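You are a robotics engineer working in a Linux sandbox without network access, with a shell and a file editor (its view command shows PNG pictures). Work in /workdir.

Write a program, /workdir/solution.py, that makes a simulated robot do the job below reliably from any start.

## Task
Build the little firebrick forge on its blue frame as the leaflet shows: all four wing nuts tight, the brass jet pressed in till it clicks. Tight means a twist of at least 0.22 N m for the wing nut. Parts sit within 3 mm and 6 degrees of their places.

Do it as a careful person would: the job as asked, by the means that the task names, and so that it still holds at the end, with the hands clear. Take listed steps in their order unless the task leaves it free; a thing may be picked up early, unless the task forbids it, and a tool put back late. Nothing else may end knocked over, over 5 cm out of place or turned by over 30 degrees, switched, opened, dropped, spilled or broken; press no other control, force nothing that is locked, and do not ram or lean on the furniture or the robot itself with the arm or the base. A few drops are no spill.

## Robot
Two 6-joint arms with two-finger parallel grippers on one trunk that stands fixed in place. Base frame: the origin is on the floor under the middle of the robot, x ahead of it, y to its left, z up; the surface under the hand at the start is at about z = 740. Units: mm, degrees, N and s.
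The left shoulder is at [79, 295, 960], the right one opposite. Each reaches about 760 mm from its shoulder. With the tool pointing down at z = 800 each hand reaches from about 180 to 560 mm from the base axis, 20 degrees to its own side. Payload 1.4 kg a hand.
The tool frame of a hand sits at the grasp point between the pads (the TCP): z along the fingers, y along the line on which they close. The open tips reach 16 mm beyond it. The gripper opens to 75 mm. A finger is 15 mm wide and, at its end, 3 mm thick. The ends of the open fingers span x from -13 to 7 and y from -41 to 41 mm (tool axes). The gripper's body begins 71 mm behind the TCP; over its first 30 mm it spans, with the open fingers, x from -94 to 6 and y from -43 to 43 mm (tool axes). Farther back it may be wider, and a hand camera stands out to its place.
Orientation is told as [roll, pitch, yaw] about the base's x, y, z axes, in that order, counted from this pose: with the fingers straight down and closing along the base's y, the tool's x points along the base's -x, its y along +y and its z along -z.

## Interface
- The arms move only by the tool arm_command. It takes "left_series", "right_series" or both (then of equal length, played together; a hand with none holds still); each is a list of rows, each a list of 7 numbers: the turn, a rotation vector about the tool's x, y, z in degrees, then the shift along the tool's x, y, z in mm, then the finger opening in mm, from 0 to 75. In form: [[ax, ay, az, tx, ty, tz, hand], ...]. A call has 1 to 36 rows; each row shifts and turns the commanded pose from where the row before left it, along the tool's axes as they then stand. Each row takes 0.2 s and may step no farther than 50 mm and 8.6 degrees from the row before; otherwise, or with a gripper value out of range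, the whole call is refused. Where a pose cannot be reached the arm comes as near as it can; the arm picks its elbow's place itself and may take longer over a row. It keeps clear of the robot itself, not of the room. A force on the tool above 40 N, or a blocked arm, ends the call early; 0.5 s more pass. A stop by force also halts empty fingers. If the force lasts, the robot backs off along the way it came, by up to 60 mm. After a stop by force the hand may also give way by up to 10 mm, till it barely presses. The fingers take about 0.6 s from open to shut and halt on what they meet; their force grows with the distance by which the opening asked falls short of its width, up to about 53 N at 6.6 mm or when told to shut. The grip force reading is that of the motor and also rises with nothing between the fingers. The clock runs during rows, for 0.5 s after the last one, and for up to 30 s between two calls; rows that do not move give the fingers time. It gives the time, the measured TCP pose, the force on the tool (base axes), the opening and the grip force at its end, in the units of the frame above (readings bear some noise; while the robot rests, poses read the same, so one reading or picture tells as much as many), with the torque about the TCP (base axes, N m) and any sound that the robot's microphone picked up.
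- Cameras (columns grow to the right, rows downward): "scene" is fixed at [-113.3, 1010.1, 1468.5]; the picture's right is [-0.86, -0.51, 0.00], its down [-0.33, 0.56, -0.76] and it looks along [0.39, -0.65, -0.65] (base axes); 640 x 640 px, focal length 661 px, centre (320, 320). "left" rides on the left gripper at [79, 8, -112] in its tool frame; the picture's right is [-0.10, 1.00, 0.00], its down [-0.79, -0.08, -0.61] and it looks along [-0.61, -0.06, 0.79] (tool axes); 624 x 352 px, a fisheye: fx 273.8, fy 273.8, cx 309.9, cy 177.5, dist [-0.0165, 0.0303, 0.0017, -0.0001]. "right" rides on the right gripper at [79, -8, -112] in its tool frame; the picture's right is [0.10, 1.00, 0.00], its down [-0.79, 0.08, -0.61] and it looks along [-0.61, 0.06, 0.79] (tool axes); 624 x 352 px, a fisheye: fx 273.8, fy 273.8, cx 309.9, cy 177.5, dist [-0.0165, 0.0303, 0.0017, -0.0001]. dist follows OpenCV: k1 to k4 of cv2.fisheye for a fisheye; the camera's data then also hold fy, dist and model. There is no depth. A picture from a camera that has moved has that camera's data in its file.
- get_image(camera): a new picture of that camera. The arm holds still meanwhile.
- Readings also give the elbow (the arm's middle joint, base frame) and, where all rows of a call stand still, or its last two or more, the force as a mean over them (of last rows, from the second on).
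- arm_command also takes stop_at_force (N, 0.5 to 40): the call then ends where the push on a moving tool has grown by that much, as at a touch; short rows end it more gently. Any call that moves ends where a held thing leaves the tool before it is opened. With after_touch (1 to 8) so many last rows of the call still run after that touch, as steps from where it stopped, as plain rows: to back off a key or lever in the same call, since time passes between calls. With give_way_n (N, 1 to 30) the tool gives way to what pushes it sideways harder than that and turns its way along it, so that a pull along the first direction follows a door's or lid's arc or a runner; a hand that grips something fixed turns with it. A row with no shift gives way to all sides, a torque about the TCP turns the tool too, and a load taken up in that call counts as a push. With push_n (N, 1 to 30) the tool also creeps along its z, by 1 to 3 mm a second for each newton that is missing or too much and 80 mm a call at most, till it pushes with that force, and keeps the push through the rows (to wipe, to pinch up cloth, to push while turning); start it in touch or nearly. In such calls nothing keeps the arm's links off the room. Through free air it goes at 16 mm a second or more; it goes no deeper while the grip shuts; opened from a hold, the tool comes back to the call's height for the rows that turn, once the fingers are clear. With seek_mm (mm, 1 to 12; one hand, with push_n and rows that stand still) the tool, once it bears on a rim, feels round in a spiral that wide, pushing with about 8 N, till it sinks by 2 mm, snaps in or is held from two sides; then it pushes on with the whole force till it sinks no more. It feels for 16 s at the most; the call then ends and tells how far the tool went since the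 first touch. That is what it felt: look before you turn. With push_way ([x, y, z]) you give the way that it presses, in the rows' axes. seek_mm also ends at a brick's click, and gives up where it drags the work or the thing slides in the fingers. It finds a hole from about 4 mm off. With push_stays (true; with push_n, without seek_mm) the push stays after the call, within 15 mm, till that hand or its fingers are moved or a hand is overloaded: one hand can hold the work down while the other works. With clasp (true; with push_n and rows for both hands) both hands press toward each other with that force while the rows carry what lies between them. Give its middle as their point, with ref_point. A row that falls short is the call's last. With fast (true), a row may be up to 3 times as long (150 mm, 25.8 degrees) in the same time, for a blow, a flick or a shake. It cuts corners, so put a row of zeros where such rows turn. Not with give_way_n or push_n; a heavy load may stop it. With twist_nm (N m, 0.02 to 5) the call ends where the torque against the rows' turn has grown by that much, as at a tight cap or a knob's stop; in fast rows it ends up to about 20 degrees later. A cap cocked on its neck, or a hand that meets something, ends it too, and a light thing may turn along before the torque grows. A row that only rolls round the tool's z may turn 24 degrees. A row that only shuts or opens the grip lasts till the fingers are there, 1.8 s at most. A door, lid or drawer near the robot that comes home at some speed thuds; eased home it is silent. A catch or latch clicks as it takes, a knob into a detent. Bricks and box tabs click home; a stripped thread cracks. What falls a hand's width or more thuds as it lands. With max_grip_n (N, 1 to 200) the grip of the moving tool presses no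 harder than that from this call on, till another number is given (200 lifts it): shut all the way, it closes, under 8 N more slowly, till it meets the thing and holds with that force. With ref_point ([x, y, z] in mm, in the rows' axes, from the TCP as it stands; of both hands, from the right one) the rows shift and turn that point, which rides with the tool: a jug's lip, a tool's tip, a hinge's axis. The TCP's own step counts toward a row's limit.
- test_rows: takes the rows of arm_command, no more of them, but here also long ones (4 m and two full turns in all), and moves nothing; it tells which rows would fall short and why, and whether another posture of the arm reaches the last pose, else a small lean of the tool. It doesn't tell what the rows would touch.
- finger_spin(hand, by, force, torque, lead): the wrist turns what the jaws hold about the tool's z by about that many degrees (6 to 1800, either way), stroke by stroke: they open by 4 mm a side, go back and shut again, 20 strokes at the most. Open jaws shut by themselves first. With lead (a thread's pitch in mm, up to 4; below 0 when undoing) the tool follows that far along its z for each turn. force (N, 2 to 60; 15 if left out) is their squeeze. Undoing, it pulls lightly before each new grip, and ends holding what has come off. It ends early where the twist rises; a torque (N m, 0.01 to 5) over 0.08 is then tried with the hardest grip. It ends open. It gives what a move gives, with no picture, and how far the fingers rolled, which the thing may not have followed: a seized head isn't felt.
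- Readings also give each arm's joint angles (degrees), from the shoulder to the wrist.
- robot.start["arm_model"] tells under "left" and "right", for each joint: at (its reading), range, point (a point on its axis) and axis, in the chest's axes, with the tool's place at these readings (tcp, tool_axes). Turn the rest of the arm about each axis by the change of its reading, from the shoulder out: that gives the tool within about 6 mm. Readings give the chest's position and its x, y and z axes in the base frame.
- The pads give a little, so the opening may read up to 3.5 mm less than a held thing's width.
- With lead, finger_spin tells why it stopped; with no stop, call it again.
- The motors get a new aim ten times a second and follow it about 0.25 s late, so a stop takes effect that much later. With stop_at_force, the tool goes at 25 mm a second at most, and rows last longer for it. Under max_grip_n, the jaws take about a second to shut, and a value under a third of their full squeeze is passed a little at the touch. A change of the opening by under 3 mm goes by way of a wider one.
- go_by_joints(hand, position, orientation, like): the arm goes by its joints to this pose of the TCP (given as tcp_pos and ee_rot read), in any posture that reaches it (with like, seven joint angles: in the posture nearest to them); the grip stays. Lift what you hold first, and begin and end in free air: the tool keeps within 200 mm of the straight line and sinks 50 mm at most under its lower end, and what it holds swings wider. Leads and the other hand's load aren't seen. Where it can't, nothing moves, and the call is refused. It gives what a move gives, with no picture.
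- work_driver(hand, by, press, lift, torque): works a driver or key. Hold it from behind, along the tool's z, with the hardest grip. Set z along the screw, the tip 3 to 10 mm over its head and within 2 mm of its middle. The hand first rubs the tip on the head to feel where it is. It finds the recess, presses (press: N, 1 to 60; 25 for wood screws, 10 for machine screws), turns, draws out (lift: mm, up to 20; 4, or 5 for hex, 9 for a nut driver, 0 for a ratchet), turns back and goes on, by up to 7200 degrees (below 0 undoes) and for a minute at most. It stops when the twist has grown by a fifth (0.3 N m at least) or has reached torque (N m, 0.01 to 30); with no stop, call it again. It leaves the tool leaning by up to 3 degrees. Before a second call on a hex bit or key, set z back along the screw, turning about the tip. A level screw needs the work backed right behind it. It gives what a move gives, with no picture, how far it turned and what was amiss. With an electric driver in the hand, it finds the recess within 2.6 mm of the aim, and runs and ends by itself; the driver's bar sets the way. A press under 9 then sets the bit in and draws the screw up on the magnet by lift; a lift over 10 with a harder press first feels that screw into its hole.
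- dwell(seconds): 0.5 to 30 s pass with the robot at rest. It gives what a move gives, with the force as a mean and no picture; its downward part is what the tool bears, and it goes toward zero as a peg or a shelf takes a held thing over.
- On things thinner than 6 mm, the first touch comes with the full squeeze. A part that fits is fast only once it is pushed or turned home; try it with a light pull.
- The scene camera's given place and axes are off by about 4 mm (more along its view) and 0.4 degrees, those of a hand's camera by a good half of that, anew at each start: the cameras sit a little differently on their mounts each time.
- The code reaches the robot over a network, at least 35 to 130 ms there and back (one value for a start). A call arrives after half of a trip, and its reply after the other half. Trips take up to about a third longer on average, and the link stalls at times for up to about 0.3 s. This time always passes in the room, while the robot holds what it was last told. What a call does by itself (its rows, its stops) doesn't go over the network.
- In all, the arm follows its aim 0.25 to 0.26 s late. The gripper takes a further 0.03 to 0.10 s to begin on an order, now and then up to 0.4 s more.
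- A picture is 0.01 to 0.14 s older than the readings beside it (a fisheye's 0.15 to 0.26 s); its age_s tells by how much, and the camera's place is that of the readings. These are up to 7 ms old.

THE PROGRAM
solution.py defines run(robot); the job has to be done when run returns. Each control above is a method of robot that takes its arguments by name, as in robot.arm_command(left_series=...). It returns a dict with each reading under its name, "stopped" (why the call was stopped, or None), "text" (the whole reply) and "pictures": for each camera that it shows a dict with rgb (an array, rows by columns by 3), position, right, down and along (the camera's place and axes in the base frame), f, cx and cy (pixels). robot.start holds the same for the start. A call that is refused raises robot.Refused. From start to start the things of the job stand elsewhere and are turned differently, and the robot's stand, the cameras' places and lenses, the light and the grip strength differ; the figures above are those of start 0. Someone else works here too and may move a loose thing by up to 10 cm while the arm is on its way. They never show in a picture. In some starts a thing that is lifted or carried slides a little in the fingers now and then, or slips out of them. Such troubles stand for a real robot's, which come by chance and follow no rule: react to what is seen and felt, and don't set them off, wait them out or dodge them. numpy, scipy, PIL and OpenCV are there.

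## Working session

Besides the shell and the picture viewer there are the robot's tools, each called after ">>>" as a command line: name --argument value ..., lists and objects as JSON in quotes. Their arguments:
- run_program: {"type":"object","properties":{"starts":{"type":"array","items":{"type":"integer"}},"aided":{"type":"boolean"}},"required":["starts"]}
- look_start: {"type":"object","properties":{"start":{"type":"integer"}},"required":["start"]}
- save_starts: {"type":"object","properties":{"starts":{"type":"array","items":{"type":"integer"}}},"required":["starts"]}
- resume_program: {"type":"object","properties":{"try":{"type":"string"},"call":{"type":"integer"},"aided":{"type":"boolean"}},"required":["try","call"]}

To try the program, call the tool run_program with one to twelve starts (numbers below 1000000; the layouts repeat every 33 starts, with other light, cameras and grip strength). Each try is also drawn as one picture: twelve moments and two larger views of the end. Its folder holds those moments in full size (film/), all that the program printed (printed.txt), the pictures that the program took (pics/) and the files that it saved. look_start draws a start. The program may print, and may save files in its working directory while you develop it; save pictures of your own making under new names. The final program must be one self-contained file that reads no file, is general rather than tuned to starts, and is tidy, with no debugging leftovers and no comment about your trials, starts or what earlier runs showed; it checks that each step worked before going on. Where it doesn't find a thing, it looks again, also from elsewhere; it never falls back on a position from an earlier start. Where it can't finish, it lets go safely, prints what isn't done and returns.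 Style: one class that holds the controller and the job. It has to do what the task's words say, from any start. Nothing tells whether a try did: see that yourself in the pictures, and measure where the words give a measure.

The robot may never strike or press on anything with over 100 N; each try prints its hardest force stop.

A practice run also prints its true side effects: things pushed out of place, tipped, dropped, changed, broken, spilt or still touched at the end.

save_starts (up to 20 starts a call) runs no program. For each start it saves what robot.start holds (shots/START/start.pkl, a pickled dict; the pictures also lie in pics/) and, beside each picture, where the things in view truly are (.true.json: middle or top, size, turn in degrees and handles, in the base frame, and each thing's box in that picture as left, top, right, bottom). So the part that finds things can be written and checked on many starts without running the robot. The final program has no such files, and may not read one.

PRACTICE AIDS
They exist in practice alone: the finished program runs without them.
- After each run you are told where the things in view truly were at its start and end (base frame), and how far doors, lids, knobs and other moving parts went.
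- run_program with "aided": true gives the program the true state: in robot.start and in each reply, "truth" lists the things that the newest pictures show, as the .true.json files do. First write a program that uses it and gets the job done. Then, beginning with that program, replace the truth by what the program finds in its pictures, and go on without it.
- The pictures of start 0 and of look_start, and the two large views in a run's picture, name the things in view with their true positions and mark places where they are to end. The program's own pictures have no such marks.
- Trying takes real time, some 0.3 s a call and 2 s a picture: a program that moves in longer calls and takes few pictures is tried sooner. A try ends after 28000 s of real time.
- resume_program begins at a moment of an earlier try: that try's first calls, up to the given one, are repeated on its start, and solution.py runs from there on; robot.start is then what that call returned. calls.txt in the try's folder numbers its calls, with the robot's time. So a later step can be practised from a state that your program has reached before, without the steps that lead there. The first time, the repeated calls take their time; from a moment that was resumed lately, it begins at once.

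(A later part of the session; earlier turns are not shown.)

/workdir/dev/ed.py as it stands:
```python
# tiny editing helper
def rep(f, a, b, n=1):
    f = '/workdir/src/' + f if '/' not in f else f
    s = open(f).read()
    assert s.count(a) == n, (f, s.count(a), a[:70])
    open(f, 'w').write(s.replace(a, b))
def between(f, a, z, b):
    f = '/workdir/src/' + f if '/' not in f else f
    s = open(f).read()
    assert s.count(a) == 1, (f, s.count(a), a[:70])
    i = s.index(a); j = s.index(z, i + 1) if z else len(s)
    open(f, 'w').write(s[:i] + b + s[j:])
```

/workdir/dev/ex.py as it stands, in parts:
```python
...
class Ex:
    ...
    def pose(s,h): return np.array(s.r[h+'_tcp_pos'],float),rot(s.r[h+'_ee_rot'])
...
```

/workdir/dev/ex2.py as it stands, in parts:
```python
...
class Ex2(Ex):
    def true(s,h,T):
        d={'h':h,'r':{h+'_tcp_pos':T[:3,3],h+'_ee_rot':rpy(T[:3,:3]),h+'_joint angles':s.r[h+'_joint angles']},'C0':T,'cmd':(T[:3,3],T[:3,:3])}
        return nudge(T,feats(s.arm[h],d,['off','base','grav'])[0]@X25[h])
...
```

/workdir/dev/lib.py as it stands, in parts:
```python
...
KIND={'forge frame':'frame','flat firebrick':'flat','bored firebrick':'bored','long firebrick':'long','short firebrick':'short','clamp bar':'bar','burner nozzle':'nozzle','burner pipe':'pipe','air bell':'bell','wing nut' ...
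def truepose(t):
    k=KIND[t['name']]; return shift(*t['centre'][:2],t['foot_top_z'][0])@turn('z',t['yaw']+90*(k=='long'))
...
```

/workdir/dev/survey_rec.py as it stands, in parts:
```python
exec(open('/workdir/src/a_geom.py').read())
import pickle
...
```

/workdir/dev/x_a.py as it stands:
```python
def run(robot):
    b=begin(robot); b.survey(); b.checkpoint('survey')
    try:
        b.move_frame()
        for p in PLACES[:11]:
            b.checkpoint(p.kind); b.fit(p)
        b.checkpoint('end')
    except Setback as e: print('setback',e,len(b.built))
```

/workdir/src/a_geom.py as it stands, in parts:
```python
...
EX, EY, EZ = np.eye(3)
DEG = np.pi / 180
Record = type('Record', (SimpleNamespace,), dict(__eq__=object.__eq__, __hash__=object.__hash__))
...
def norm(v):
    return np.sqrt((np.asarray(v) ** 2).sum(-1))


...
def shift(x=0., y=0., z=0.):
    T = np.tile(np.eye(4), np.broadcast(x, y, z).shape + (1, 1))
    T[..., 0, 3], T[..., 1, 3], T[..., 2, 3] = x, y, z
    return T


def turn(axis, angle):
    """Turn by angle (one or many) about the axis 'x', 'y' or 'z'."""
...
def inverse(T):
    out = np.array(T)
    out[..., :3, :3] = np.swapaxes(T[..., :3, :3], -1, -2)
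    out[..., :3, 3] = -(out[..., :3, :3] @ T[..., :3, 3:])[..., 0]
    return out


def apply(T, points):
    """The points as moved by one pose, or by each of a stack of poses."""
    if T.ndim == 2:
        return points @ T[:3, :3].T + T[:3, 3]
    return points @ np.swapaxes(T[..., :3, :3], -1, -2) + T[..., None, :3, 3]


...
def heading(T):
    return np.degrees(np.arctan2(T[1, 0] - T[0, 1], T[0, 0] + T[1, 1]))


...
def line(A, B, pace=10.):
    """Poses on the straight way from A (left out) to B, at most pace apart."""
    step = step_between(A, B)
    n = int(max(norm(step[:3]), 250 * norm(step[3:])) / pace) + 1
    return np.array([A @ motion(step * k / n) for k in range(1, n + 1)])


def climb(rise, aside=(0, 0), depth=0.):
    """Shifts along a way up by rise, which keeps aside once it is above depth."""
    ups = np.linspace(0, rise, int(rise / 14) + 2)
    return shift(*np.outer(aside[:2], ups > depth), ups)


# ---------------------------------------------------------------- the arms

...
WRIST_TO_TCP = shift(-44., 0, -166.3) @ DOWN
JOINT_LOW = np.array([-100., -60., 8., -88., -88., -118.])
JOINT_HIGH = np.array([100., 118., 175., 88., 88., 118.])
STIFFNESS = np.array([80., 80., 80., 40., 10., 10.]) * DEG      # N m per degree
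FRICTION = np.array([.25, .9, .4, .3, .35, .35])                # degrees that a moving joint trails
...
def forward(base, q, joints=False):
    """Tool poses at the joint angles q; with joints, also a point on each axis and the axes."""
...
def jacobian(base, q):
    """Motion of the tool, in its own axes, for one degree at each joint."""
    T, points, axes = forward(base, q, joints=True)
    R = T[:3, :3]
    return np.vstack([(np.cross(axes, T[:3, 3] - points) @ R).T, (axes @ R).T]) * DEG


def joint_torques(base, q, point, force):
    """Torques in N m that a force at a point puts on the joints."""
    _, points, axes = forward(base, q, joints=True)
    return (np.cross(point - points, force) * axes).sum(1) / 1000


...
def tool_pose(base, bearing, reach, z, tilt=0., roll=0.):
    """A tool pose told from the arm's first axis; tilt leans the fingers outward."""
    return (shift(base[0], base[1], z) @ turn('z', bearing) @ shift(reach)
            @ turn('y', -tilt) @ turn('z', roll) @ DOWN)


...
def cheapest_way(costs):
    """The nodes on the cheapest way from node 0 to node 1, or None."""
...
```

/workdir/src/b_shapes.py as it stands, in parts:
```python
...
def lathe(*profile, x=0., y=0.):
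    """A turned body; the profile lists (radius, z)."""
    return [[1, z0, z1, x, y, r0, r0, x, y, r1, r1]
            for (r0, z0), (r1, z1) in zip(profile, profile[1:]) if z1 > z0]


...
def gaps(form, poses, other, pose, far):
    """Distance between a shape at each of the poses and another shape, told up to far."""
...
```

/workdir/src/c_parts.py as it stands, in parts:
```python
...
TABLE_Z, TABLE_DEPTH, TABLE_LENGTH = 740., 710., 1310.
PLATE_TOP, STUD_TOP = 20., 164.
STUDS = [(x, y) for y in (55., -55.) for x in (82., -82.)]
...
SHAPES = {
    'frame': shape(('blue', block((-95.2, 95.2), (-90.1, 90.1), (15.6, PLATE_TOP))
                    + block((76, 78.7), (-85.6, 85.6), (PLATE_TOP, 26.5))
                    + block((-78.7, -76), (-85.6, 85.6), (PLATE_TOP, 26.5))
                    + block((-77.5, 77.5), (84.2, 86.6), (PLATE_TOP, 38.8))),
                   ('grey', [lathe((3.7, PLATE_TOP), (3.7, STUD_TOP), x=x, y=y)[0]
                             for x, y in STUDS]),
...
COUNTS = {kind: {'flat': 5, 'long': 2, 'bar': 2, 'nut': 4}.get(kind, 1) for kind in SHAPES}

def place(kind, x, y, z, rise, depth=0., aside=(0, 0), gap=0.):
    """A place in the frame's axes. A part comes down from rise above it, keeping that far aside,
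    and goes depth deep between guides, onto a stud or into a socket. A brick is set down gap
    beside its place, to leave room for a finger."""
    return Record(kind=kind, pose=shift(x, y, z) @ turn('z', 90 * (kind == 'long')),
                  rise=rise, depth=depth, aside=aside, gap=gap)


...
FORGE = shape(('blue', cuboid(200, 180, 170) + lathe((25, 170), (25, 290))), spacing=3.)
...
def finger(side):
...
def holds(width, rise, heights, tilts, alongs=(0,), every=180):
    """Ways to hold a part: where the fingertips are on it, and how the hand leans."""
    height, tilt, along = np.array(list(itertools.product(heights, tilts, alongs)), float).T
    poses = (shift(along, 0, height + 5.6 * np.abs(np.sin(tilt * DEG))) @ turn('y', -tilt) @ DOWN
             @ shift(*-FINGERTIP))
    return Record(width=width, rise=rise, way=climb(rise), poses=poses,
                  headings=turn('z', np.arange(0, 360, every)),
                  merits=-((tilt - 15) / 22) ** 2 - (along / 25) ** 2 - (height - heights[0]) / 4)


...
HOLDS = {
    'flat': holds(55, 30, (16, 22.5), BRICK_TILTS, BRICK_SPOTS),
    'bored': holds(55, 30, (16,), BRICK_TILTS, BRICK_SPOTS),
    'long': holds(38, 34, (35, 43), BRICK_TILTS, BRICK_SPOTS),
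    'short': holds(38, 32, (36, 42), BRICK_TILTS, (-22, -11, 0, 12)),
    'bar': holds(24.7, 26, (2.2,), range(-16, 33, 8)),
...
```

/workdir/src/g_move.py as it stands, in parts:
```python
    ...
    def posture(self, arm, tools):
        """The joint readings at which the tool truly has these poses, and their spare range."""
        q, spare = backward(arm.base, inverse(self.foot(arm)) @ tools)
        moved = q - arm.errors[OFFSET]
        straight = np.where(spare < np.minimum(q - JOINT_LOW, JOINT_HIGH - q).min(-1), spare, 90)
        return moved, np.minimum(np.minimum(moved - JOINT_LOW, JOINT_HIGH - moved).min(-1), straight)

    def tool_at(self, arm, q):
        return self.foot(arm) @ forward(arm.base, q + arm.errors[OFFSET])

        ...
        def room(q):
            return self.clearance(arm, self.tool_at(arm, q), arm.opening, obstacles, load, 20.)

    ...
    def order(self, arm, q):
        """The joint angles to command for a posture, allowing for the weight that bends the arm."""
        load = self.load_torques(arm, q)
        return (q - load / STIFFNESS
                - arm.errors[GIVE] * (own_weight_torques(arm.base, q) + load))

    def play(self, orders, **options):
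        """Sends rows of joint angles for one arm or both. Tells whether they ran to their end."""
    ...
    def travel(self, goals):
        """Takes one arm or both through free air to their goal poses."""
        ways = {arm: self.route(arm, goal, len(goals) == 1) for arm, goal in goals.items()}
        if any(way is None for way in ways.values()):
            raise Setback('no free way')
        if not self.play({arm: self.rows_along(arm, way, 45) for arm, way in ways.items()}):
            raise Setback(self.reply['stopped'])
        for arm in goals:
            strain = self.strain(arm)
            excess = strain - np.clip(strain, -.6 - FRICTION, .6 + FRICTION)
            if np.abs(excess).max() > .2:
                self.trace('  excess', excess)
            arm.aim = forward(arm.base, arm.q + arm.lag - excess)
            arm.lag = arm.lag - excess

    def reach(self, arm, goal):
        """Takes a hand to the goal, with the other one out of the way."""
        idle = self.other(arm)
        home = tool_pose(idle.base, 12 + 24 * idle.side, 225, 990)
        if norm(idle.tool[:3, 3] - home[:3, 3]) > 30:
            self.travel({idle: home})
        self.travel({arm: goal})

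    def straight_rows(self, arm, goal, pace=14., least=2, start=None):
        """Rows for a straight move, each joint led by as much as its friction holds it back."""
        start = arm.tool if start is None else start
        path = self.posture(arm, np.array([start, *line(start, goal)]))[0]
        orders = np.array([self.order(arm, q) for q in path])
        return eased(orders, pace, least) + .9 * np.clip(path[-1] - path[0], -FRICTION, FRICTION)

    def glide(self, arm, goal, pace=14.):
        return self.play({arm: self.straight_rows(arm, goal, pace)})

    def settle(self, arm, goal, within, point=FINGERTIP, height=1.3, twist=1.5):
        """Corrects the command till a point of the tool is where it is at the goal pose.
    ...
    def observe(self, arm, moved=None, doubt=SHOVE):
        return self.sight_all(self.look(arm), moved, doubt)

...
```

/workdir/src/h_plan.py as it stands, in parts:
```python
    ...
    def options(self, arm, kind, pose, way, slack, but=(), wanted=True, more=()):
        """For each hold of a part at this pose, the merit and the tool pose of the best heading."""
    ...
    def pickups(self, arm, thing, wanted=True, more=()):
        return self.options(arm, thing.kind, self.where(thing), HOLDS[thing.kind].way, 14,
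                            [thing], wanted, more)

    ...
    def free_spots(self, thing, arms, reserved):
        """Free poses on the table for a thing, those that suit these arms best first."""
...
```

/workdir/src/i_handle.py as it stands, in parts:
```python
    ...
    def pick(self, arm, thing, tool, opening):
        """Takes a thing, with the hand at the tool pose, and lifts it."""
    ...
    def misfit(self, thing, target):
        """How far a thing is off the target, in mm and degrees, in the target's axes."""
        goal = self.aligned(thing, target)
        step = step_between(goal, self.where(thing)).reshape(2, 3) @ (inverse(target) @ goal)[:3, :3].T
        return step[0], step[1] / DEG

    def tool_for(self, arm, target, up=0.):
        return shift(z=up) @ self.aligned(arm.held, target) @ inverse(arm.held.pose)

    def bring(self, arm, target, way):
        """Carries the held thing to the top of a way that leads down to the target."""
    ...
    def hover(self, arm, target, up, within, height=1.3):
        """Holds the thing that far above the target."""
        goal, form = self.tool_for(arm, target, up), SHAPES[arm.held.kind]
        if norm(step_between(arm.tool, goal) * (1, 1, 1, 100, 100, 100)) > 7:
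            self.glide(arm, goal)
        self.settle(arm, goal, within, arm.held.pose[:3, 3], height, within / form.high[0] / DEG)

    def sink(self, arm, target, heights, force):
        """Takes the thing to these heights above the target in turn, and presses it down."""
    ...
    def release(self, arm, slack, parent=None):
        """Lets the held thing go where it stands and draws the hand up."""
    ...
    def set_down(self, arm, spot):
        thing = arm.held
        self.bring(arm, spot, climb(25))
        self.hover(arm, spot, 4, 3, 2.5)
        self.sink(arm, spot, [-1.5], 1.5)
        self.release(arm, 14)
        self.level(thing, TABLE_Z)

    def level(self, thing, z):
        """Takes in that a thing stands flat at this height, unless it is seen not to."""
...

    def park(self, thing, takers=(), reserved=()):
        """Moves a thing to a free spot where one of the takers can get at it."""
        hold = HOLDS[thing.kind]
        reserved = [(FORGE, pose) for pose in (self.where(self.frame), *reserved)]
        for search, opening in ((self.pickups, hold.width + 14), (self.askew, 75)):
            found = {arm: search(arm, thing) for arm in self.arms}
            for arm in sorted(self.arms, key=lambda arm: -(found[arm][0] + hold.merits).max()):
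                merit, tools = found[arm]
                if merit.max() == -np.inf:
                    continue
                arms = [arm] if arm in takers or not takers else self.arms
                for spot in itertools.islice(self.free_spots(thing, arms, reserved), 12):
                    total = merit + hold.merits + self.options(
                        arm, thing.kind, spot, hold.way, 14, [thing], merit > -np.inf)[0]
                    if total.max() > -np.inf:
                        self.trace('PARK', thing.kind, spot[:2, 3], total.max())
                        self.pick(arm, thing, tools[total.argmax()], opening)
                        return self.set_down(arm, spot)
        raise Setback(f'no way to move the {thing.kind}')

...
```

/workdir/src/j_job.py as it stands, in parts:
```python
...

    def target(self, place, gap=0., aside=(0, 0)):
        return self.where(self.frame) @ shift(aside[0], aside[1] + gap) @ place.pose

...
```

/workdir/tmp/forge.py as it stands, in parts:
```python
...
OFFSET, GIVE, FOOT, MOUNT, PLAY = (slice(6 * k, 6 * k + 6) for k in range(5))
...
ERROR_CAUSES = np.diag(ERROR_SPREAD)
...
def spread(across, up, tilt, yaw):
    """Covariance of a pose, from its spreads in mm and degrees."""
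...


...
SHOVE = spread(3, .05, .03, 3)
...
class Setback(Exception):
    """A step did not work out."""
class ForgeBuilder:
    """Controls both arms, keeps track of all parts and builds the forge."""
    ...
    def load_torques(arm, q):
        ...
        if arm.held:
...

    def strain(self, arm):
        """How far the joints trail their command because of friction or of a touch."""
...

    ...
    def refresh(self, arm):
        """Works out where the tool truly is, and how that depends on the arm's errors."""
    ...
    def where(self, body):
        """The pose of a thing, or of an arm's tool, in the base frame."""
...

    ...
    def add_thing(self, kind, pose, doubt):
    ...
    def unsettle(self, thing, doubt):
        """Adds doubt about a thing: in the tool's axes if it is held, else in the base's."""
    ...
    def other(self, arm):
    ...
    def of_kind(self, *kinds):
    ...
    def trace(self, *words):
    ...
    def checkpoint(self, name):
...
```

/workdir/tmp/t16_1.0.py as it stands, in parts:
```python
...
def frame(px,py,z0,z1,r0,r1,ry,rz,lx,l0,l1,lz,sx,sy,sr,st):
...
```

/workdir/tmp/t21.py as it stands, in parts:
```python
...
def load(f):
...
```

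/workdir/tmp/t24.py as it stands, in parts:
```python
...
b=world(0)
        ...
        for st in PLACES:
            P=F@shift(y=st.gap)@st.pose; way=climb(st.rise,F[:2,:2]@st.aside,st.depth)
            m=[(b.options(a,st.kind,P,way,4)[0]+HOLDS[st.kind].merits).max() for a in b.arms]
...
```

```bash
cd /workdir
python - <<'E'
import sys; sys.path.insert(0,'dev')
from ed import *
rep('a_geom.py','[-100., -60., 8., -88., -88., -118.]','[-100., -60., 8., -81., -81., -116.]')
rep('a_geom.py','[100., 118., 175., 88., 88., 118.]','[100., 118., 175., 82., 81., 116.]')
between('a_geom.py','def climb(','# ---------------------------------------------------------------- the arms','''def course(*corners):
    """Shifts along a way that leads from nought through these corners."""
    corners = shift(*np.transpose([(0, 0, 0), *corners]))
    return np.vstack([corners[:1], *(line(A, B, 14.) for A, B in zip(corners, corners[1:]))])


''')
between('g_move.py','        moved = q - arm.errors[OFFSET]','    def tool_at(','''        q = q - arm.errors[OFFSET]
        return q, np.minimum(spare, np.minimum(q - JOINT_LOW, JOINT_HIGH - q).min(-1) + 2)

''')
rep('g_move.py','''        path = self.posture(arm, np.array([start, *line(start, goal)]))[0]
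''','''        path, spare = self.posture(arm, np.array([start, *line(start, goal)]))
        if spare[-1] < min(spare[0] - .5, -2):
            raise Setback('the place is out of reach')
''')
between('g_move.py','''        for arm in goals:
            strain''','    def reach(','''        for arm in goals:
            if (np.abs(self.strain(arm)) > FRICTION + .8).any():
                self.trace('  excess', self.strain(arm))

''')
rep('c_parts.py','way=climb(rise)','way=course(rise * EZ)')
rep('c_parts.py','lathe((3.7, PLATE_TOP), (3.7, STUD_TOP)','lathe((3.9, PLATE_TOP), (3.9, STUD_TOP)')
between('c_parts.py','def place(','FORGE =','''def place(kind, x, y, z, depth, *entry, gap=0.):
    """A place in the frame's axes. A part comes in by the corners of entry, the last one first,
    and goes depth deep between guides, onto a stud or into a socket. A brick is set down gap
    beside its place, to leave room for a finger, and is then pushed home."""
    return Record(kind=kind, pose=shift(x, y, z) @ turn('z', 90 * (kind == 'long')),
                  depth=depth, entry=np.array(entry or [(0, 0, depth + 18)]), gap=gap)


PLACES = [place('flat', 0, 55.3, 20, 7, (0, 0, 13), (0, -36, 15), gap=-6),
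          place('flat', 0, 0, 20, 7, (0, -3, 14), (0, -3, 42), gap=-15.5),
          place('flat', 0, -55.3, 20, 7, (0, -3, 14), (0, -14, 42), gap=-25),
          place('long', 56, 0, 52, 0, (0, 0, 7), (-16, 0, 16)),
          place('long', -56, 0, 52, 0, (0, 0, 7), (16, 0, 16), (20, 0, 66)),
          place('short', 0, 63.5, 52, 57), place('bored', 0, 0, 109, 0),
          place('flat', 0, 55.3, 109, 0, (0, 0, 9), (0, 30, 14), gap=10),
          place('flat', 0, -55.3, 109, 0, (0, 0, 9), (0, -30, 14), gap=-10),
          place('bar', 0, 55, 141, 23), place('bar', 0, -55, 141, 23),
          *[place('nut', x, y, 151, 13) for x, y in STUDS],
          place('nozzle', 0, 0, 115.3, 25.7), place('pipe', 0, 0, 144, 18),
          place('bell', 0, 0, 209, 20), place('jet', 0, 0, 247, 12.3)]
''')
rep('i_handle.py','climb(25)','course(25 * EZ)')
between('i_handle.py','    def park(',None,'''    def park(self, thing, wanted=None, reserved=()):
        """Moves a thing to a free spot; wanted tells for each arm the holds it should allow."""
        hold = HOLDS[thing.kind]
        reserved = [(FORGE, pose) for pose in (self.where(self.frame), *reserved)]
        for search, opening in ((self.pickups, hold.width + 14), (self.askew, 75)):
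            found = {arm: search(arm, thing) for arm in self.arms}
            for arm in sorted(self.arms, key=lambda arm: -(found[arm][0] + hold.merits).max()):
                merit, tools = found[arm]
                if merit.max() == -np.inf:
                    continue
                taker = arm if not wanted or wanted[arm].any() else self.other(arm)
                for spot in itertools.islice(self.free_spots(thing, {arm, taker}, reserved), 16):
                    total = merit + hold.merits + self.options(
                        arm, thing.kind, spot, hold.way, 14, [thing], merit > -np.inf)[0]
                    if total.max() > -np.inf and (not wanted or -np.inf < self.options(
                            taker, thing.kind, spot, hold.way, 18, [thing], wanted[taker])[0].max()):
                        self.trace('PARK', thing.kind, spot[:2, 3], total.max())
                        self.pick(arm, thing, tools[total.argmax()], opening)
                        return self.set_down(arm, spot)
        raise Setback(f'no way to move the {thing.kind}')

    def fetch(self, kind, target, way):
        """Gets a loose part of this kind into a hand that can put it at the target."""
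        hold = HOLDS[kind]
        ends = {arm: self.options(arm, kind, target, way, 4)[0] + hold.merits for arm in self.arms}
        wanted = {arm: ends[arm] > -np.inf for arm in self.arms}
        takers = [arm for arm in self.arms if wanted[arm].any()]
        for _ in range(3):
            loose = [thing for thing in self.of_kind(kind) if thing not in self.built]
            if not takers or not loose:
                break
            plans = []
            for thing, arm in itertools.product(loose, takers):
                merit, tools = self.pickups(arm, thing, wanted[arm])
                merit += ends[arm]
                plans.append((merit.max(), arm, thing, tools[merit.argmax()]))
            merit, arm, thing, tool = max(plans, key=lambda plan: plan[0])
            self.trace('FETCH', kind, merit, [float('%.1f' % ends[arm].max()) for arm in self.arms])
            if merit > -np.inf:
                self.pick(arm, thing, tool, hold.width + 14)
                return arm
            self.park(min(loose, key=lambda thing: self.where(thing)[0, 3]), wanted)
        raise Setback(f'no way to bring a {kind} to its place')
''')
between('j_job.py','    def target(',None,'''    def target(self, place, offset=(0, 0, 0)):
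        """Where the part of a place is to be set down, shifted in the frame's axes."""
        return self.where(self.frame) @ shift(*offset) @ shift(y=place.gap) @ place.pose

    def seat(self, arm, place):
        """Lowers the held part onto its place, aiming anew for as long as it lands beside it."""
        trim, yaw, half = np.zeros(2), 0., SHAPES[place.kind].high[0]
        for attempt in range(24):
            probe = bool(place.depth) * .3 * attempt ** .5 * turn('z', 137.5 * attempt)[:2, 0]
            target = self.target(place) @ shift(*(trim + probe)) @ turn('z', yaw)
            self.sink(arm, target, [place.depth + 6, place.depth - 3], 1.5)
            off, spin = self.misfit(arm.held, self.target(place))
            self.trace('  peck', trim + probe, '->', off, spin, self.strain(arm))
            trim = np.clip(trim - .6 * (off[:2] - probe), -6, 6)
            yaw = np.clip(yaw - .6 * spin[2], -2, 2)
            if 1.5 < off[2] < place.depth - 2:
                self.sink(arm, self.target(place), [-2], 3)
                off, spin = self.misfit(arm.held, self.target(place))
                self.trace('  sunk', off, spin, self.strain(arm))
            slack = np.array([1.2 + bool(place.depth), 2.5 if place.gap else 1.2]) + attempt / 12
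            if (off[2] + half * abs(spin[1]) * DEG < 4.5 and all(np.abs(off[:2]) < slack)
                    and abs(spin[2]) * DEG * half < slack[0]):
                return
        raise Setback(f'the {place.kind} does not go into its place')

    def push_home(self, arm, place):
        """Pushes the last brick, and those in its way, home with the back of a finger."""
        hold, thing, side = HOLDS['push'], self.built[-1], np.sign(place.gap)
        row = [brick for brick in self.built if abs(brick.pose[2, 3] - place.pose[2, 3]) < 5]
        row.sort(key=lambda brick: -side * brick.pose[1, 3])

        def still_to_go():
            return side * (thing.pose[1, 3] - place.pose[1, 3])

        inward = -side * self.where(self.frame)[:3, 1]
        back = -inward * (still_to_go() + 7)
        way = course(back, back + hold.rise * EZ)
        end = self.target(place, (0, side * 33 - place.gap, 0))
        plans = [(arm, *self.options(arm, 'push', end, way, 0, row)) for arm in (arm, self.other(arm))]
        arm, merit, tools = max(plans, key=lambda plan: (plan[1] + hold.merits).max() + 4 * (plan[0] is arm))
        if merit.max() == -np.inf:
            raise Setback('no room to push the brick home')
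        tool, arm.grip = tools[(merit + hold.merits).argmax()], 0
        self.reach(arm, way[-1] @ tool)
        self.observe(arm, thing, SHOVE / 9)
        self.glide(arm, shift(*back) @ tool)
        self.settle(arm, shift(*back) @ tool, 2.5, height=2, twist=1)
        rows, force = self.straight_rows(arm, shift(*-inward) @ tool, 6.), 0.
        per_newton = joint_torques(arm.base, arm.q, tool[:3, 3], inward) / STIFFNESS
        give = inward @ arm.tool[:3, :3] @ jacobian(arm.base, arm.q)[:3] @ per_newton
        for _ in range(12):
            self.play({arm: rows + force * per_newton})
            reached = side * apply(inverse(self.where(self.frame)), arm.tool[:3, 3])[1] + 22
            for brick in row:
                reached = min(reached - 55, side * brick.pose[1, 3])
                self.unsettle(brick, SHOVE / 9)
                brick.pose = shift(y=side * reached - brick.pose[1, 3]) @ brick.pose
            self.observe(arm, thing, None)
            self.trace('  pushed', force, give, thing.pose[:3, 3], heading(thing.pose), (arm.tool - tool)[:3, 3])
            force, rows = force + (still_to_go() + .2) / give, rows[-1:]
            if still_to_go() < .8 or force > 3 * len(row):
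                break
        self.glide(arm, shift(*-8 * inward) @ tool, 6.)
        self.glide(arm, shift(z=hold.rise) @ arm.tool)
        self.observe(arm, thing, SHOVE / 9)
        self.trace('  row', *[brick.pose[:3, 3] for brick in row])

    def fit(self, place):
        way = course(*place.entry @ self.where(self.frame)[:3, :3].T)
        arm = self.fetch(place.kind, self.target(place), way)
        thing = arm.held
        self.bring(arm, self.target(place), way)
        self.checkpoint('held ' + place.kind)
        for corner in place.entry[::-1] if len(place.entry) > 1 else ():
            self.hover(arm, self.target(place, corner), 0, 2.5, 4)
        self.seat(arm, place)
        self.release(arm, 4.5, self.frame)
        self.level(thing, TABLE_Z + place.pose[2, 3])
        self.built.append(thing)
        if place.gap and place not in PLACES[:2]:
            self.push_home(arm, place)
        self.trace('DONE', place.kind, *self.misfit(thing, self.where(self.frame) @ place.pose))
''')
rep('dev/x_a.py',"    except Setback as e:","    except Exception as e:\n        traceback.print_exc(limit=-2,file=b.robot.log); b.robot.log.flush()\n       ")
E
python dev/mk.py dev/x_a.py
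sed -i 's/way=climb(st.rise,F\[:2,:2\]@st.aside,st.depth)/way=course(*st.entry@F[:3,:3].T)/' tmp/t24.py; cd tmp;  (python t24.py '(-90,90,0)' > o1.txt & python t24.py '(180,-20,-70)' > o2.txt; wait); cat o1.txt o2.txt
```

```text
-90 380 BBB BBB BBB BB BBBB BBBB | BBB BBB BBB BB BBBB BBBB
-90 410 BBB BBB BBB BB BBBB BBBB | BBB BBB BBB BB BlBB BBBB
-90 440 BBB BBB BBB BB rlBB BBBB | lBB BBB BBB lB BlBB BBBB
90 380 BBB BBB BBB BB BBBB BBBB | BBB BBB BBB BB BBBB BBBB
90 410 BBB BBB BBB BB BBBB BBBB | BBB BBB BBB BB BBlB BBBB
90 440 BBB BBB BBB BB BBlr BBBB | BBB BBB BBB Bl BBlB BBBB
0 380 BBB BBB BBB BB BBBB BBBB | BBB BBB BBB BB BBBB BBBB
0 410 BBB BBB BBB BB BBBB BBBB | BBB BBB BBB BB lBBB BBBB
0 440 BBB BBB BBB BB BBBB BBBB | lBB BBB BBB lB lBBB BBBB
180 380 BBB BBB BBB BB BBBB BBBB | BBB BBB BBB BB BBBB BBBB
180 410 BBB BBB BBB BB BBBB BBBB | BBB BBB BBB BB BBBl BBBB
180 440 BBB BBB BBB BB BBBB BBBB | BBB BBB BBB Bl BBBl BBBB
-20 380 BBB BBB BBB BB BBBB BBBB | BBB BBl BlB lB llBB BBBB
-20 410 BBB BBB BBB BB BBBB BBBB | lBB BBl BlB lB llBB BBBB
-20 440 BBB BBB BBB lB lBBB BBBB | lBB BBl BlB lB llBB BBBB
-70 380 BBB BBB BBB BB BBBB BBBB | BBB BBB BBB lB BlBB BBBB
-70 410 BBB BBB BBB lB llBB BBBB | BBB BBl BlB lB llBB BBBB
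-70 440 BBB BBl BlB lB llBB BBBB | lBB BBl BlB lB llBB BBBB
```

>>> run_program --starts '[9,4,2]' --aided true

```text
start 9: the program crashed; ended at 6 s after 6 calls; force stops 0; side effects: none; picture: runs/022_start9/film.png
truly, at the start (base frame, mm): forge frame middle [451.0, 1.0, 822.0], turned -79.0 degrees; flat firebrick middle [291.0, 186.0, 756.0], turned -3.0 degrees; flat firebrick middle [490.0, 171.0, 756.0], turned -2.0 degrees; flat firebrick middle [301.0, 264.0, 756.0], turned 2.0 degrees; flat firebrick middle [504.0, 285.0, 756.0], turned 0.0 degrees; flat firebrick middle [300.0, 412.0, 756.0], turned 169.0 degrees; bored firebrick middle [476.0, 367.0, 756.0], turned 9.0 degrees; long firebrick middle [470.0, -145.0, 768.0], turned -91.0 degrees; clamp bar middle [233.0, -34.0, 745.0], turned -88.0 degrees; long firebrick middle [504.0, -231.0, 768.0], turned -87.0 degrees; clamp bar middle [298.0, 41.0, 745.0], turned -86.0 degrees; short firebrick middle [653.0, -301.0, 768.0], turned -179.0 degrees; burner nozzle middle [264.0, -398.0, 763.0], turned -7.0 degrees; burner pipe middle [324.0, -298.0, 796.0], turned -111.0 degrees; air bell middle [468.0, -413.0, 765.0], turned 94.0 degrees; wing nut middle [308.0, -142.0, 749.0], turned 107.0 degrees
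truly, at the end (base frame, mm): forge frame middle [451.0, 1.0, 822.0], turned -79.0 degrees; flat firebrick middle [291.0, 186.0, 756.0], turned -3.0 degrees; flat firebrick middle [490.0, 171.0, 756.0], turned -2.0 degrees; flat firebrick middle [301.0, 264.0, 756.0], turned 2.0 degrees; flat firebrick middle [504.0, 285.0, 756.0], turned 0.0 degrees; flat firebrick middle [300.0, 412.0, 756.0], turned 169.0 degrees; bored firebrick middle [476.0, 367.0, 756.0], turned 9.0 degrees; long firebrick middle [470.0, -145.0, 768.0], turned -91.0 degrees; clamp bar middle [233.0, -34.0, 745.0], turned -88.0 degrees; long firebrick middle [504.0, -231.0, 768.0], turned -87.0 degrees; clamp bar middle [298.0, 41.0, 745.0], turned -86.0 degrees; short firebrick middle [653.0, -301.0, 768.0], turned -179.0 degrees; burner nozzle middle [264.0, -398.0, 763.0], turned -7.0 degrees; burner pipe middle [324.0, -298.0, 796.0], turned -111.0 degrees; air bell middle [468.0, -413.0, 765.0], turned 94.0 degrees; wing nut middle [308.0, -142.0, 749.0], turned 107.0 degrees
Traceback (most recent call last):
  File "solution.py", line 1875, in run
    b=begin(robot); b.survey(); b.checkpoint('survey')
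                    ~~~~~~~~^^
  File "solution.py", line 1399, in survey
    self.travel({arm: tool_pose(arm.base, bearing, reach, 990, tilt, roll)
    ~~~~~~~~~~~^^^^^^^^^^^^^^^^^^^^^^^^^^^^^^^^^^^^^^^^^^^^^^^^^^^^^^^^^^^
  File "solution.py", line 1328, in travel
    raise Setback('no free way')
<run_path>.Setback: no free way

start 4: the program ran to its end; ended at 113 s after 68 calls; force stops 0; side effects: bf slab is still touched; picture: runs/022_start4/film.png
truly, at the start (base frame, mm): forge frame middle [494.0, -2.0, 822.0], turned -1.0 degrees; flat firebrick middle [327.0, 167.0, 756.0], turned 3.0 degrees; flat firebrick middle [507.0, 149.0, 756.0], turned 0.0 degrees; flat firebrick middle [363.0, 288.0, 756.0], turned 23.0 degrees; flat firebrick middle [581.0, 283.0, 756.0], turned -6.0 degrees; flat firebrick middle [399.0, 487.0, 756.0], turned -16.0 degrees; bored firebrick middle [554.0, 451.0, 756.0], turned -67.0 degrees; long firebrick middle [514.0, -163.0, 768.0], turned -103.0 degrees; clamp bar middle [273.0, 20.0, 745.0], turned -85.0 degrees; long firebrick middle [449.0, -304.0, 768.0], turned 180.0 degrees; clamp bar middle [333.0, 14.0, 745.0], turned 93.0 degrees; short firebrick middle [610.0, -454.0, 768.0], turned 101.0 degrees; burner nozzle middle [667.0, -98.0, 763.0], turned -112.0 degrees; burner pipe middle [375.0, -182.0, 796.0], turned -73.0 degrees; air bell middle [664.0, -217.0, 765.0], turned 135.0 degrees; wing nut middle [608.0, -302.0, 749.0], turned -160.0 degrees
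truly, at the end (base frame, mm): forge frame middle [385.0, -6.0, 822.0], turned -2.0 degrees; flat firebrick middle [327.0, 167.0, 756.0], turned 3.0 degrees; flat firebrick middle [507.0, 149.0, 783.0], turned 0.0 degrees; flat firebrick middle [363.0, 288.0, 756.0], turned 23.0 degrees; flat firebrick middle [581.0, 283.0, 756.0], turned -6.0 degrees; flat firebrick middle [399.0, 487.0, 756.0], turned -16.0 degrees; bored firebrick middle [554.0, 451.0, 756.0], turned -67.0 degrees; long firebrick middle [514.0, -163.0, 768.0], turned -103.0 degrees; clamp bar middle [270.0, 20.0, 745.0], turned -86.0 degrees; long firebrick middle [449.0, -304.0, 768.0], turned 180.0 degrees; clamp bar middle [373.0, 379.0, 745.0], turned -180.0 degrees; short firebrick middle [610.0, -454.0, 768.0], turned 101.0 degrees; burner nozzle middle [667.0, -98.0, 763.0], turned -112.0 degrees; burner pipe middle [375.0, -182.0, 796.0], turned -73.0 degrees; air bell middle [664.0, -217.0, 765.0], turned 135.0 degrees; wing nut middle [354.0, -320.0, 749.0], turned 173.0 degrees
setback no free way 0

start 2: the program crashed; ended at 6 s after 6 calls; force stops 0; side effects: none; picture: runs/022_start2/film.png
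truly, at the start (base frame, mm): forge frame middle [476.0, 150.0, 822.0], turned -94.0 degrees; flat firebrick middle [274.0, 367.0, 756.0], turned -4.0 degrees; flat firebrick middle [456.0, 337.0, 756.0], turned 23.0 degrees; flat firebrick middle [275.0, 471.0, 756.0], turned -8.0 degrees; flat firebrick middle [479.0, 455.0, 756.0], turned 1.0 degrees; flat firebrick middle [284.0, 622.0, 756.0], turned -101.0 degrees; bored firebrick middle [501.0, 633.0, 756.0], turned 22.0 degrees; long firebrick middle [445.0, -24.0, 768.0], turned -97.0 degrees; clamp bar middle [230.0, 148.0, 745.0], turned 77.0 degrees; long firebrick middle [599.0, -112.0, 768.0], turned -105.0 degrees; clamp bar middle [320.0, 187.0, 745.0], turned -101.0 degrees; short firebrick middle [340.0, -253.0, 768.0], turned 40.0 degrees; burner nozzle middle [280.0, -62.0, 763.0], turned 123.0 degrees; burner pipe middle [425.0, -168.0, 796.0], turned -87.0 degrees; air bell middle [434.0, -258.0, 765.0], turned 85.0 degrees; wing nut middle [353.0, -104.0, 749.0], turned -94.0 degrees
truly, at the end (base frame, mm): forge frame middle [476.0, 150.0, 822.0], turned -94.0 degrees; flat firebrick middle [274.0, 367.0, 756.0], turned -4.0 degrees; flat firebrick middle [456.0, 337.0, 756.0], turned 23.0 degrees; flat firebrick middle [275.0, 471.0, 756.0], turned -8.0 degrees; flat firebrick middle [479.0, 455.0, 756.0], turned 1.0 degrees; flat firebrick middle [284.0, 622.0, 756.0], turned -101.0 degrees; bored firebrick middle [501.0, 633.0, 756.0], turned 22.0 degrees; long firebrick middle [445.0, -24.0, 768.0], turned -97.0 degrees; clamp bar middle [230.0, 148.0, 745.0], turned 77.0 degrees; long firebrick middle [599.0, -112.0, 768.0], turned -105.0 degrees; clamp bar middle [320.0,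 187.0, 745.0], turned -101.0 degrees; short firebrick middle [340.0, -253.0, 768.0], turned 40.0 degrees; burner nozzle middle [280.0, -62.0, 763.0], turned 123.0 degrees; burner pipe middle [425.0, -168.0, 796.0], turned -87.0 degrees; air bell middle [434.0, -258.0, 765.0], turned 85.0 degrees; wing nut middle [353.0, -104.0, 749.0], turned -94.0 degrees
Traceback (most recent call last):
  File "solution.py", line 1875, in run
    b=begin(robot); b.survey(); b.checkpoint('survey')
                    ~~~~~~~~^^
  File "solution.py", line 1399, in survey
    self.travel({arm: tool_pose(arm.base, bearing, reach, 990, tilt, roll)
    ~~~~~~~~~~~^^^^^^^^^^^^^^^^^^^^^^^^^^^^^^^^^^^^^^^^^^^^^^^^^^^^^^^^^^^
  File "solution.py", line 1328, in travel
    raise Setback('no free way')
<run_path>.Setback: no free way
```

```bash
cd /workdir && python - <<'E'
import sys; sys.path.insert(0,'dev')
from ed import *
between('g_move.py','        ends = np.array([arm.tool, goal])','    # ------------------------------------------------------------ moving','''        ends = np.array([arm.tool, goal])
        nodes = self.posture(arm, ends)[0]
        tight = room(nodes)
        stops = [tool_pose(arm.base, q[0], reach, z, tilt, q[5]) for q in nodes for reach, z, tilt
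                 in ((420, 930, 10), (270, 990, 0), (430, 1040, 25), (330, 1110, 30))]
        for (end, q), up in itertools.product(zip(ends, nodes), (30, 65, 105, 145, 190)):
            pivot = shift(*end[:3, 3]) @ turn('z', q[0])
            raised = shift(z=up) @ pivot @ turn('y', np.arange(0, -50, -7)) @ inverse(pivot) @ end
            stops.append(raised[(self.posture(arm, raised)[1] > 1).argmax()])
        q, spare = self.posture(arm, np.array(stops))
        nodes = np.vstack([nodes, q[(spare > 0) & (room(q) > min(tight.min() - 2, 4))]])
        lengths = np.abs((nodes[:, None] - nodes) * (1.3, 1.5, 1.2, .5, 1, 1)).max(2) + 12
        costs, checked = lengths.copy(), set()
        while True:
            way = cheapest_way(costs)
            if way is None:
                return None
            legs = set(zip(way, way[1:])) - checked
            if not legs:
                return nodes[way]
            i, j = max(legs, key=lambda leg: (leg[1] == 1, leg[0] == 0))
            q = np.linspace(nodes[i], nodes[j], int(lengths[i, j] / 3))
            free, off = room(q), np.abs(q[:, None] - nodes[:2]).max(2)
            liked, needed = (np.minimum((tight - 2 + off * slope).min(1), most)
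                             for slope, most in ((.5, 16), (.05, 4)))
            costs[i, j] += np.inf if any(free < needed) else max(0, *(liked - free)) ** 2
            checked.add((i, j))

''')
E
cat > dev/sim.py <<'E'
# kinematic dry run of the planning: sim.py 'range(33)' [seed]
import sys; sys.path.insert(0,'/workdir/dev')
from lib import *
import json,traceback,collections
def layout(s):
    L=[]
    for f in glob.glob(f'/workdir/shots/{s}/**/*.true.json',recursive=True):
        d=json.load(open(f)); d=d if isinstance(d,list) else d['things']
        for t in d:
            k=KIND.get(t['name'],'jet' if 'jet' in t['name'] else None)
            if k is None: continue
            T=truepose(t) if k!='jet' else shift(*t['centre'][:2],740)
            if not any(k==a and norm(T[:2,3]-B[:2,3])<5 for a,B in L): L.append((k,T))
    return L
class Sim(ForgeBuilder):
    def __init__(s,n,seed=0):
        st=pickle.load(open(f'/workdir/shots/{n}/start.pkl','rb')); ForgeBuilder.__init__(s,Record(start=st,Refused=KeyboardInterrupt))
        rng=np.random.default_rng(n+100*seed); s.log=[]; s.nrows=0
        for a in s.arms: a.errors=a.errors+ERROR_CAUSES@rng.normal(size=30); s.refresh(a)
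        for k,T in layout(n): s.add_thing(k,T,spread(.4,.05,.03,.4))
        s.frame=s.of_kind('frame')[0]
        pts=np.vstack([apply(t.pose,SHAPES[t.kind].hull) for t in s.things])
        front=max(175,min(285,pts[:,0].min()-22)); right=min(-495,pts[:,1].min()-100)
        s.table=Record(front=front,back=front+710,right=right,left=right+1310)
        s.add_thing('leaflet',shift(pts[pts[:,1]>100,0].max()+35,330,740),spread(1,1,1,1))
        if not s.of_kind('rest'): p=s.of_kind('pipe')[0].pose; s.add_thing('rest',p@shift(30,0,-14),spread(1,1,1,1))
        for k in COUNTS:
            while len(s.of_kind(k))<COUNTS[k]:
                T=shift(rng.uniform(front+40,pts[:,0].max()),rng.uniform(right+110,s.frame.pose[1,3]-110),740)@turn('z',rng.uniform(0,180))
                if min(gaps(SHAPES[k],T[None],SHAPES[t.kind],t.pose,50.)[0] for t in s.things)>30 and norm(T[:2,3]-(60,-300))<610: s.add_thing(k,T,spread(.4,.05,.03,.4))
    def trace(s,*w):
        s.log.append(' '.join('%.1f'%x if isinstance(x,float) else str(x) for x in w))
    def play(s,orders,**k):
        for a,rows in orders.items():
            a.aim=forward(a.base,rows[-1]); q=np.array(rows[-1]); a.q=q+s.load_torques(a,q)/STIFFNESS; a.lag=q-a.q
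            a.opening=max(a.grip,HOLDS[a.held.kind].width if a.held else 0); s.refresh(a)
        s.nrows+=max(len(r) for r in orders.values())+3
        return True
    def goto(s,a,T):
        q=s.order(a,s.posture(a,T)[0]); s.play({a:[q]})
    def settle(s,a,goal,*x,**k): s.goto(a,goal)
    def observe(s,*a,**k): return True
    def check_grip(s,a): a.opening=HOLDS[a.held.kind].width
    def sink(s,a,target,h,f): s.straight_rows(a,s.tool_for(a,target,h[-1])); s.goto(a,s.tool_for(a,target,0))
    def seat(s,a,p): s.goto(a,s.tool_for(a,s.target(p)))
    def carry(s,*a):
        ForgeBuilder.carry(s,*a)
    def move_frame(s):
        p=s.play
        def play(o,**k):
            r=p(o,**k)
            for a in o: a.opening=max(a.opening,7)
            return r
        s.play=play
        try: ForgeBuilder.move_frame(s)
        finally: del s.play
if __name__=='__main__':
  for n in eval(sys.argv[1]):
    t0=time.time(); b=Sim(n,int(sys.argv[2]) if len(sys.argv)>2 else 0); msg='ok'
    try:
        b.move_frame()
        for p in PLACES: b.fit(p)
    except Setback as e: msg=f'{e} @{[f.name for f in traceback.extract_tb(e.__traceback__)][1:]} '+[l for l in b.log if l[0]!=' '][-1][:70]
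    print(n,b.frame.pose[:2,3].round(),round(heading(b.frame.pose)),len(b.built),msg,'parks',[l.split()[1] for l in b.log if l.startswith('PARK')],'%.0fs'%(time.time()-t0),flush=True)
    if os.environ.get('V'): print('\n'.join(l for l in b.log if l[0]!=' '))
E
(timeout 280 python dev/sim.py 'range(0,12,2)' > tmp/o1.txt 2>&1 & timeout 280 python dev/sim.py 'range(1,12,2)' > tmp/o2.txt 2>&1; wait); cat tmp/o1.txt tmp/o2.txt
```

```text
0 [420.  30.] -90 8 no room to push the brick home @['fit', 'push_home'] BRING [485.3  30.  849. ] 5.7 [-26.08  47.06  61.03  58.61 -24.74 -62. parks ['long', 'nut', 'long', 'short'] 17s
2 [430.  40.] -90 8 no room to push the brick home @['fit', 'push_home'] BRING [495.3  40.  849. ] 5.1 [-20.05  49.92  59.64  62.43 -37.19 -68. parks ['long'] 10s
4 [410.   0.] 0 3 no room to push the brick home @['fit', 'push_home'] BRING [410.  -80.3 760. ] 9.6 [-50.54  55.94  62.97  46.56  15.37  49. parks ['bar'] 7s
6 [410.   0.] -90 2 no way to bring a flat to its place @['fit', 'fetch'] DONE flat [ -2.43 -18.81  -4.68] [-0.46  0.72 -0.05] parks ['bar'] 8s
8 [410.  30.] -90 2 no way to bring a flat to its place @['fit', 'fetch'] DONE flat [ -2.91 -19.24  -4.93] [-0.79  0.62  0.16] parks ['bar'] 7s
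10 [402.  30.] -90 8 no room to push the brick home @['fit', 'push_home'] BRING [467.38  30.   849.  ] 8.1 [-28.36  42.12  70.59  53.2  -24.22 - parks ['nozzle', 'jet', 'nut', 'bar', 'bar'] 15s
1 [420. -10.] -90 1 no way to bring a flat to its place @['fit', 'fetch'] DONE flat [-0.9  -9.81 -5.77] [-0.53  0.68 -0.22] parks ['bar'] 8s
3 [370.  30.] -90 8 no room to push the brick home @['fit', 'push_home'] BRING [435.3  30.  849. ] 7.8 [-37.37  46.95  61.74  62.19 -14.98 -51. parks ['long', 'bar', 'long'] 14s
5 [440.  30.] 90 3 no room to push the brick home @['fit', 'push_home'] BRING [520.3  30.  760. ] 7.0 [-25.9   61.52  57.18  48.17 -26.7  -61. parks ['long', 'bell'] 6s
7 [430.  30.] -90 8 no room to push the brick home @['fit', 'push_home'] BRING [495.3  30.  849. ] 3.9 [-19.21  47.88  65.59  63.75 -15.94 113. parks ['long'] 11s
9 [420.   0.] -90 8 no room to push the brick home @['fit', 'push_home'] BRING [485.3   0.  849. ] 6.2 [-31.64  48.44  63.66  45.64 -32.85 -50. parks [] 11s
11 [385.  10.] -180 8 no room to push the brick home @['fit', 'push_home'] BRING [385.  -55.3 849. ] 6.9 [-49.86  41.49  67.5   58.2   14.26  49. parks ['bar', 'bar'] 14s
```

```bash
cd /workdir && python - <<'E'
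import sys; sys.path.insert(0,'dev')
from ed import *
rep('dev/sim.py','''            a.aim=forward(a.base,rows[-1]);''','''            if rows[-1] is a.q: rows=[a.q+a.lag]
            a.aim=forward(a.base,rows[-1]);''')
E
cat > dev/sims.sh <<'E'
cd /workdir; (timeout 560 python dev/sim.py "list($1)[::2]" $2 > tmp/o1.txt 2>&1 & timeout 560 python dev/sim.py "list($1)[1::2]" $2 > tmp/o2.txt 2>&1; wait); cat tmp/o1.txt tmp/o2.txt | sort -n | tr -d "'" | cut -c1-230
E
sh dev/sims.sh 'range(33)'
```

```text
0 [420.  30.] -90 13 no way to move the nut @[fit, fetch, park] FETCH nut -inf [5.2, 5.3] parks [long, nut, long, short] 22s
1 [420. -10.] -90 19 ok parks [bar, short, flat] 25s
2 [430.  40.] -90 19 ok parks [long, nut] 21s
3 [370.  30.] -90 2 no way to move the flat @[fit, fetch, park] FETCH flat -inf [-inf, 1.3] parks [long, bar] 13s
4 [410.  -0.] 0 10 no free way @[fit, fetch, park, pick, reach, travel] PICK bar left [272.65  23.96 759.77] tilt 16 [0.   0.   3.74] [-53.42  parks [bar, bar] 16s
5 [440.  30.] 90 19 ok parks [long, bell, short, nut, nut] 25s
6 [410.   0.] -90 19 ok parks [bar] 25s
7 [430.  30.] -90 10 no way to move the bar @[fit, fetch, park] FETCH bar -inf [5.4, 5.5] parks [long] 16s
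8 [410.  30.] -90 19 ok parks [bar] 20s
9 [420.   0.] -90 10 no way to move the bar @[fit, fetch, park] FETCH bar -inf [5.5, 5.5] parks [] 15s
10 [402.  30.] -90 8 no way to bring a flat to its place @[fit, fetch] DONE flat [0.49 0.2  0.13] [0.01 0.01 0.08] parks [nozzle, jet, nut, bar, bar] 14s
11 [385.  10.] -180 19 ok parks [bar, bar] 22s
12 [420.  10.] -90 10 no way to move the bar @[fit, fetch, park] FETCH bar -inf [5.5, 5.5] parks [] 16s
13 [410.  30.] -90 19 ok parks [bar, long, bar, nut, nut] 29s
14 [420.  20.] -90 19 ok parks [long, long, short, nut, nut] 23s
15 [410.  30.] -90 10 no way to move the bar @[fit, fetch, park] FETCH bar -inf [5.4, 5.5] parks [nut, bar, long] 17s
16 [380.  40.] -180 14 no way to move the nut @[fit, fetch, park] FETCH nut -inf [5.6, 3.6] parks [long, short, nozzle, bar, long] 21s
17 [380.  60.] 180 19 ok parks [bar, nut] 19s
18 [434.  -9.] -93 19 ok parks [long, bar, nut, nut] 16s
19 [410.  50.] 90 10 no way to move the bar @[fit, fetch, park] FETCH bar -inf [4.9, 1.2] parks [] 12s
20 [380. -10.] 172 19 ok parks [bar, bar] 14s
21 [405.  30.] -90 19 ok parks [bar, bar, long, short] 20s
22 [380.  30.] 0 19 ok parks [bar, bar, short, nut] 24s
23 [410. -10.] 90 19 ok parks [bar, bar] 23s
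24 [428.  10.] -90 10 no way to move the bar @[fit, fetch, park] FETCH bar -inf [5.5, 5.5] parks [bar, short] 18s
25 [410.  30.] -90 19 ok parks [bar, long, long, nut, nut] 30s
26 [440.  20.] -90 19 ok parks [long, short, nut] 23s
27 [476. 149.] -91 0 no free way @[move_frame, move_frame, park, pick, reach, travel] PICK long right [467.73 -50.12 792.33] tilt 10 [ 0.    0.   35.97] [ 3 parks [long] 1s
28 [374. -13.] -91 19 ok parks [flat, long] 20s
29 [410. -10.] -90 19 ok parks [bar, short] 23s
30 [420.  70.] -90 10 no way to move the bar @[fit, fetch, park] FETCH bar -inf [5.3, 5.2] parks [short] 14s
31 [400.  50.] -90 8 no way to bring a flat to its place @[fit, fetch] DONE flat [0.85 0.66 0.13] [0.01 0.01 0.04] parks [long, nut, short, bored] 15s
32 [410.  30.] -90 10 no way to move the bar @[fit, fetch, park] FETCH bar -inf [5.6, 5.6] parks [bar, long] 15s
```

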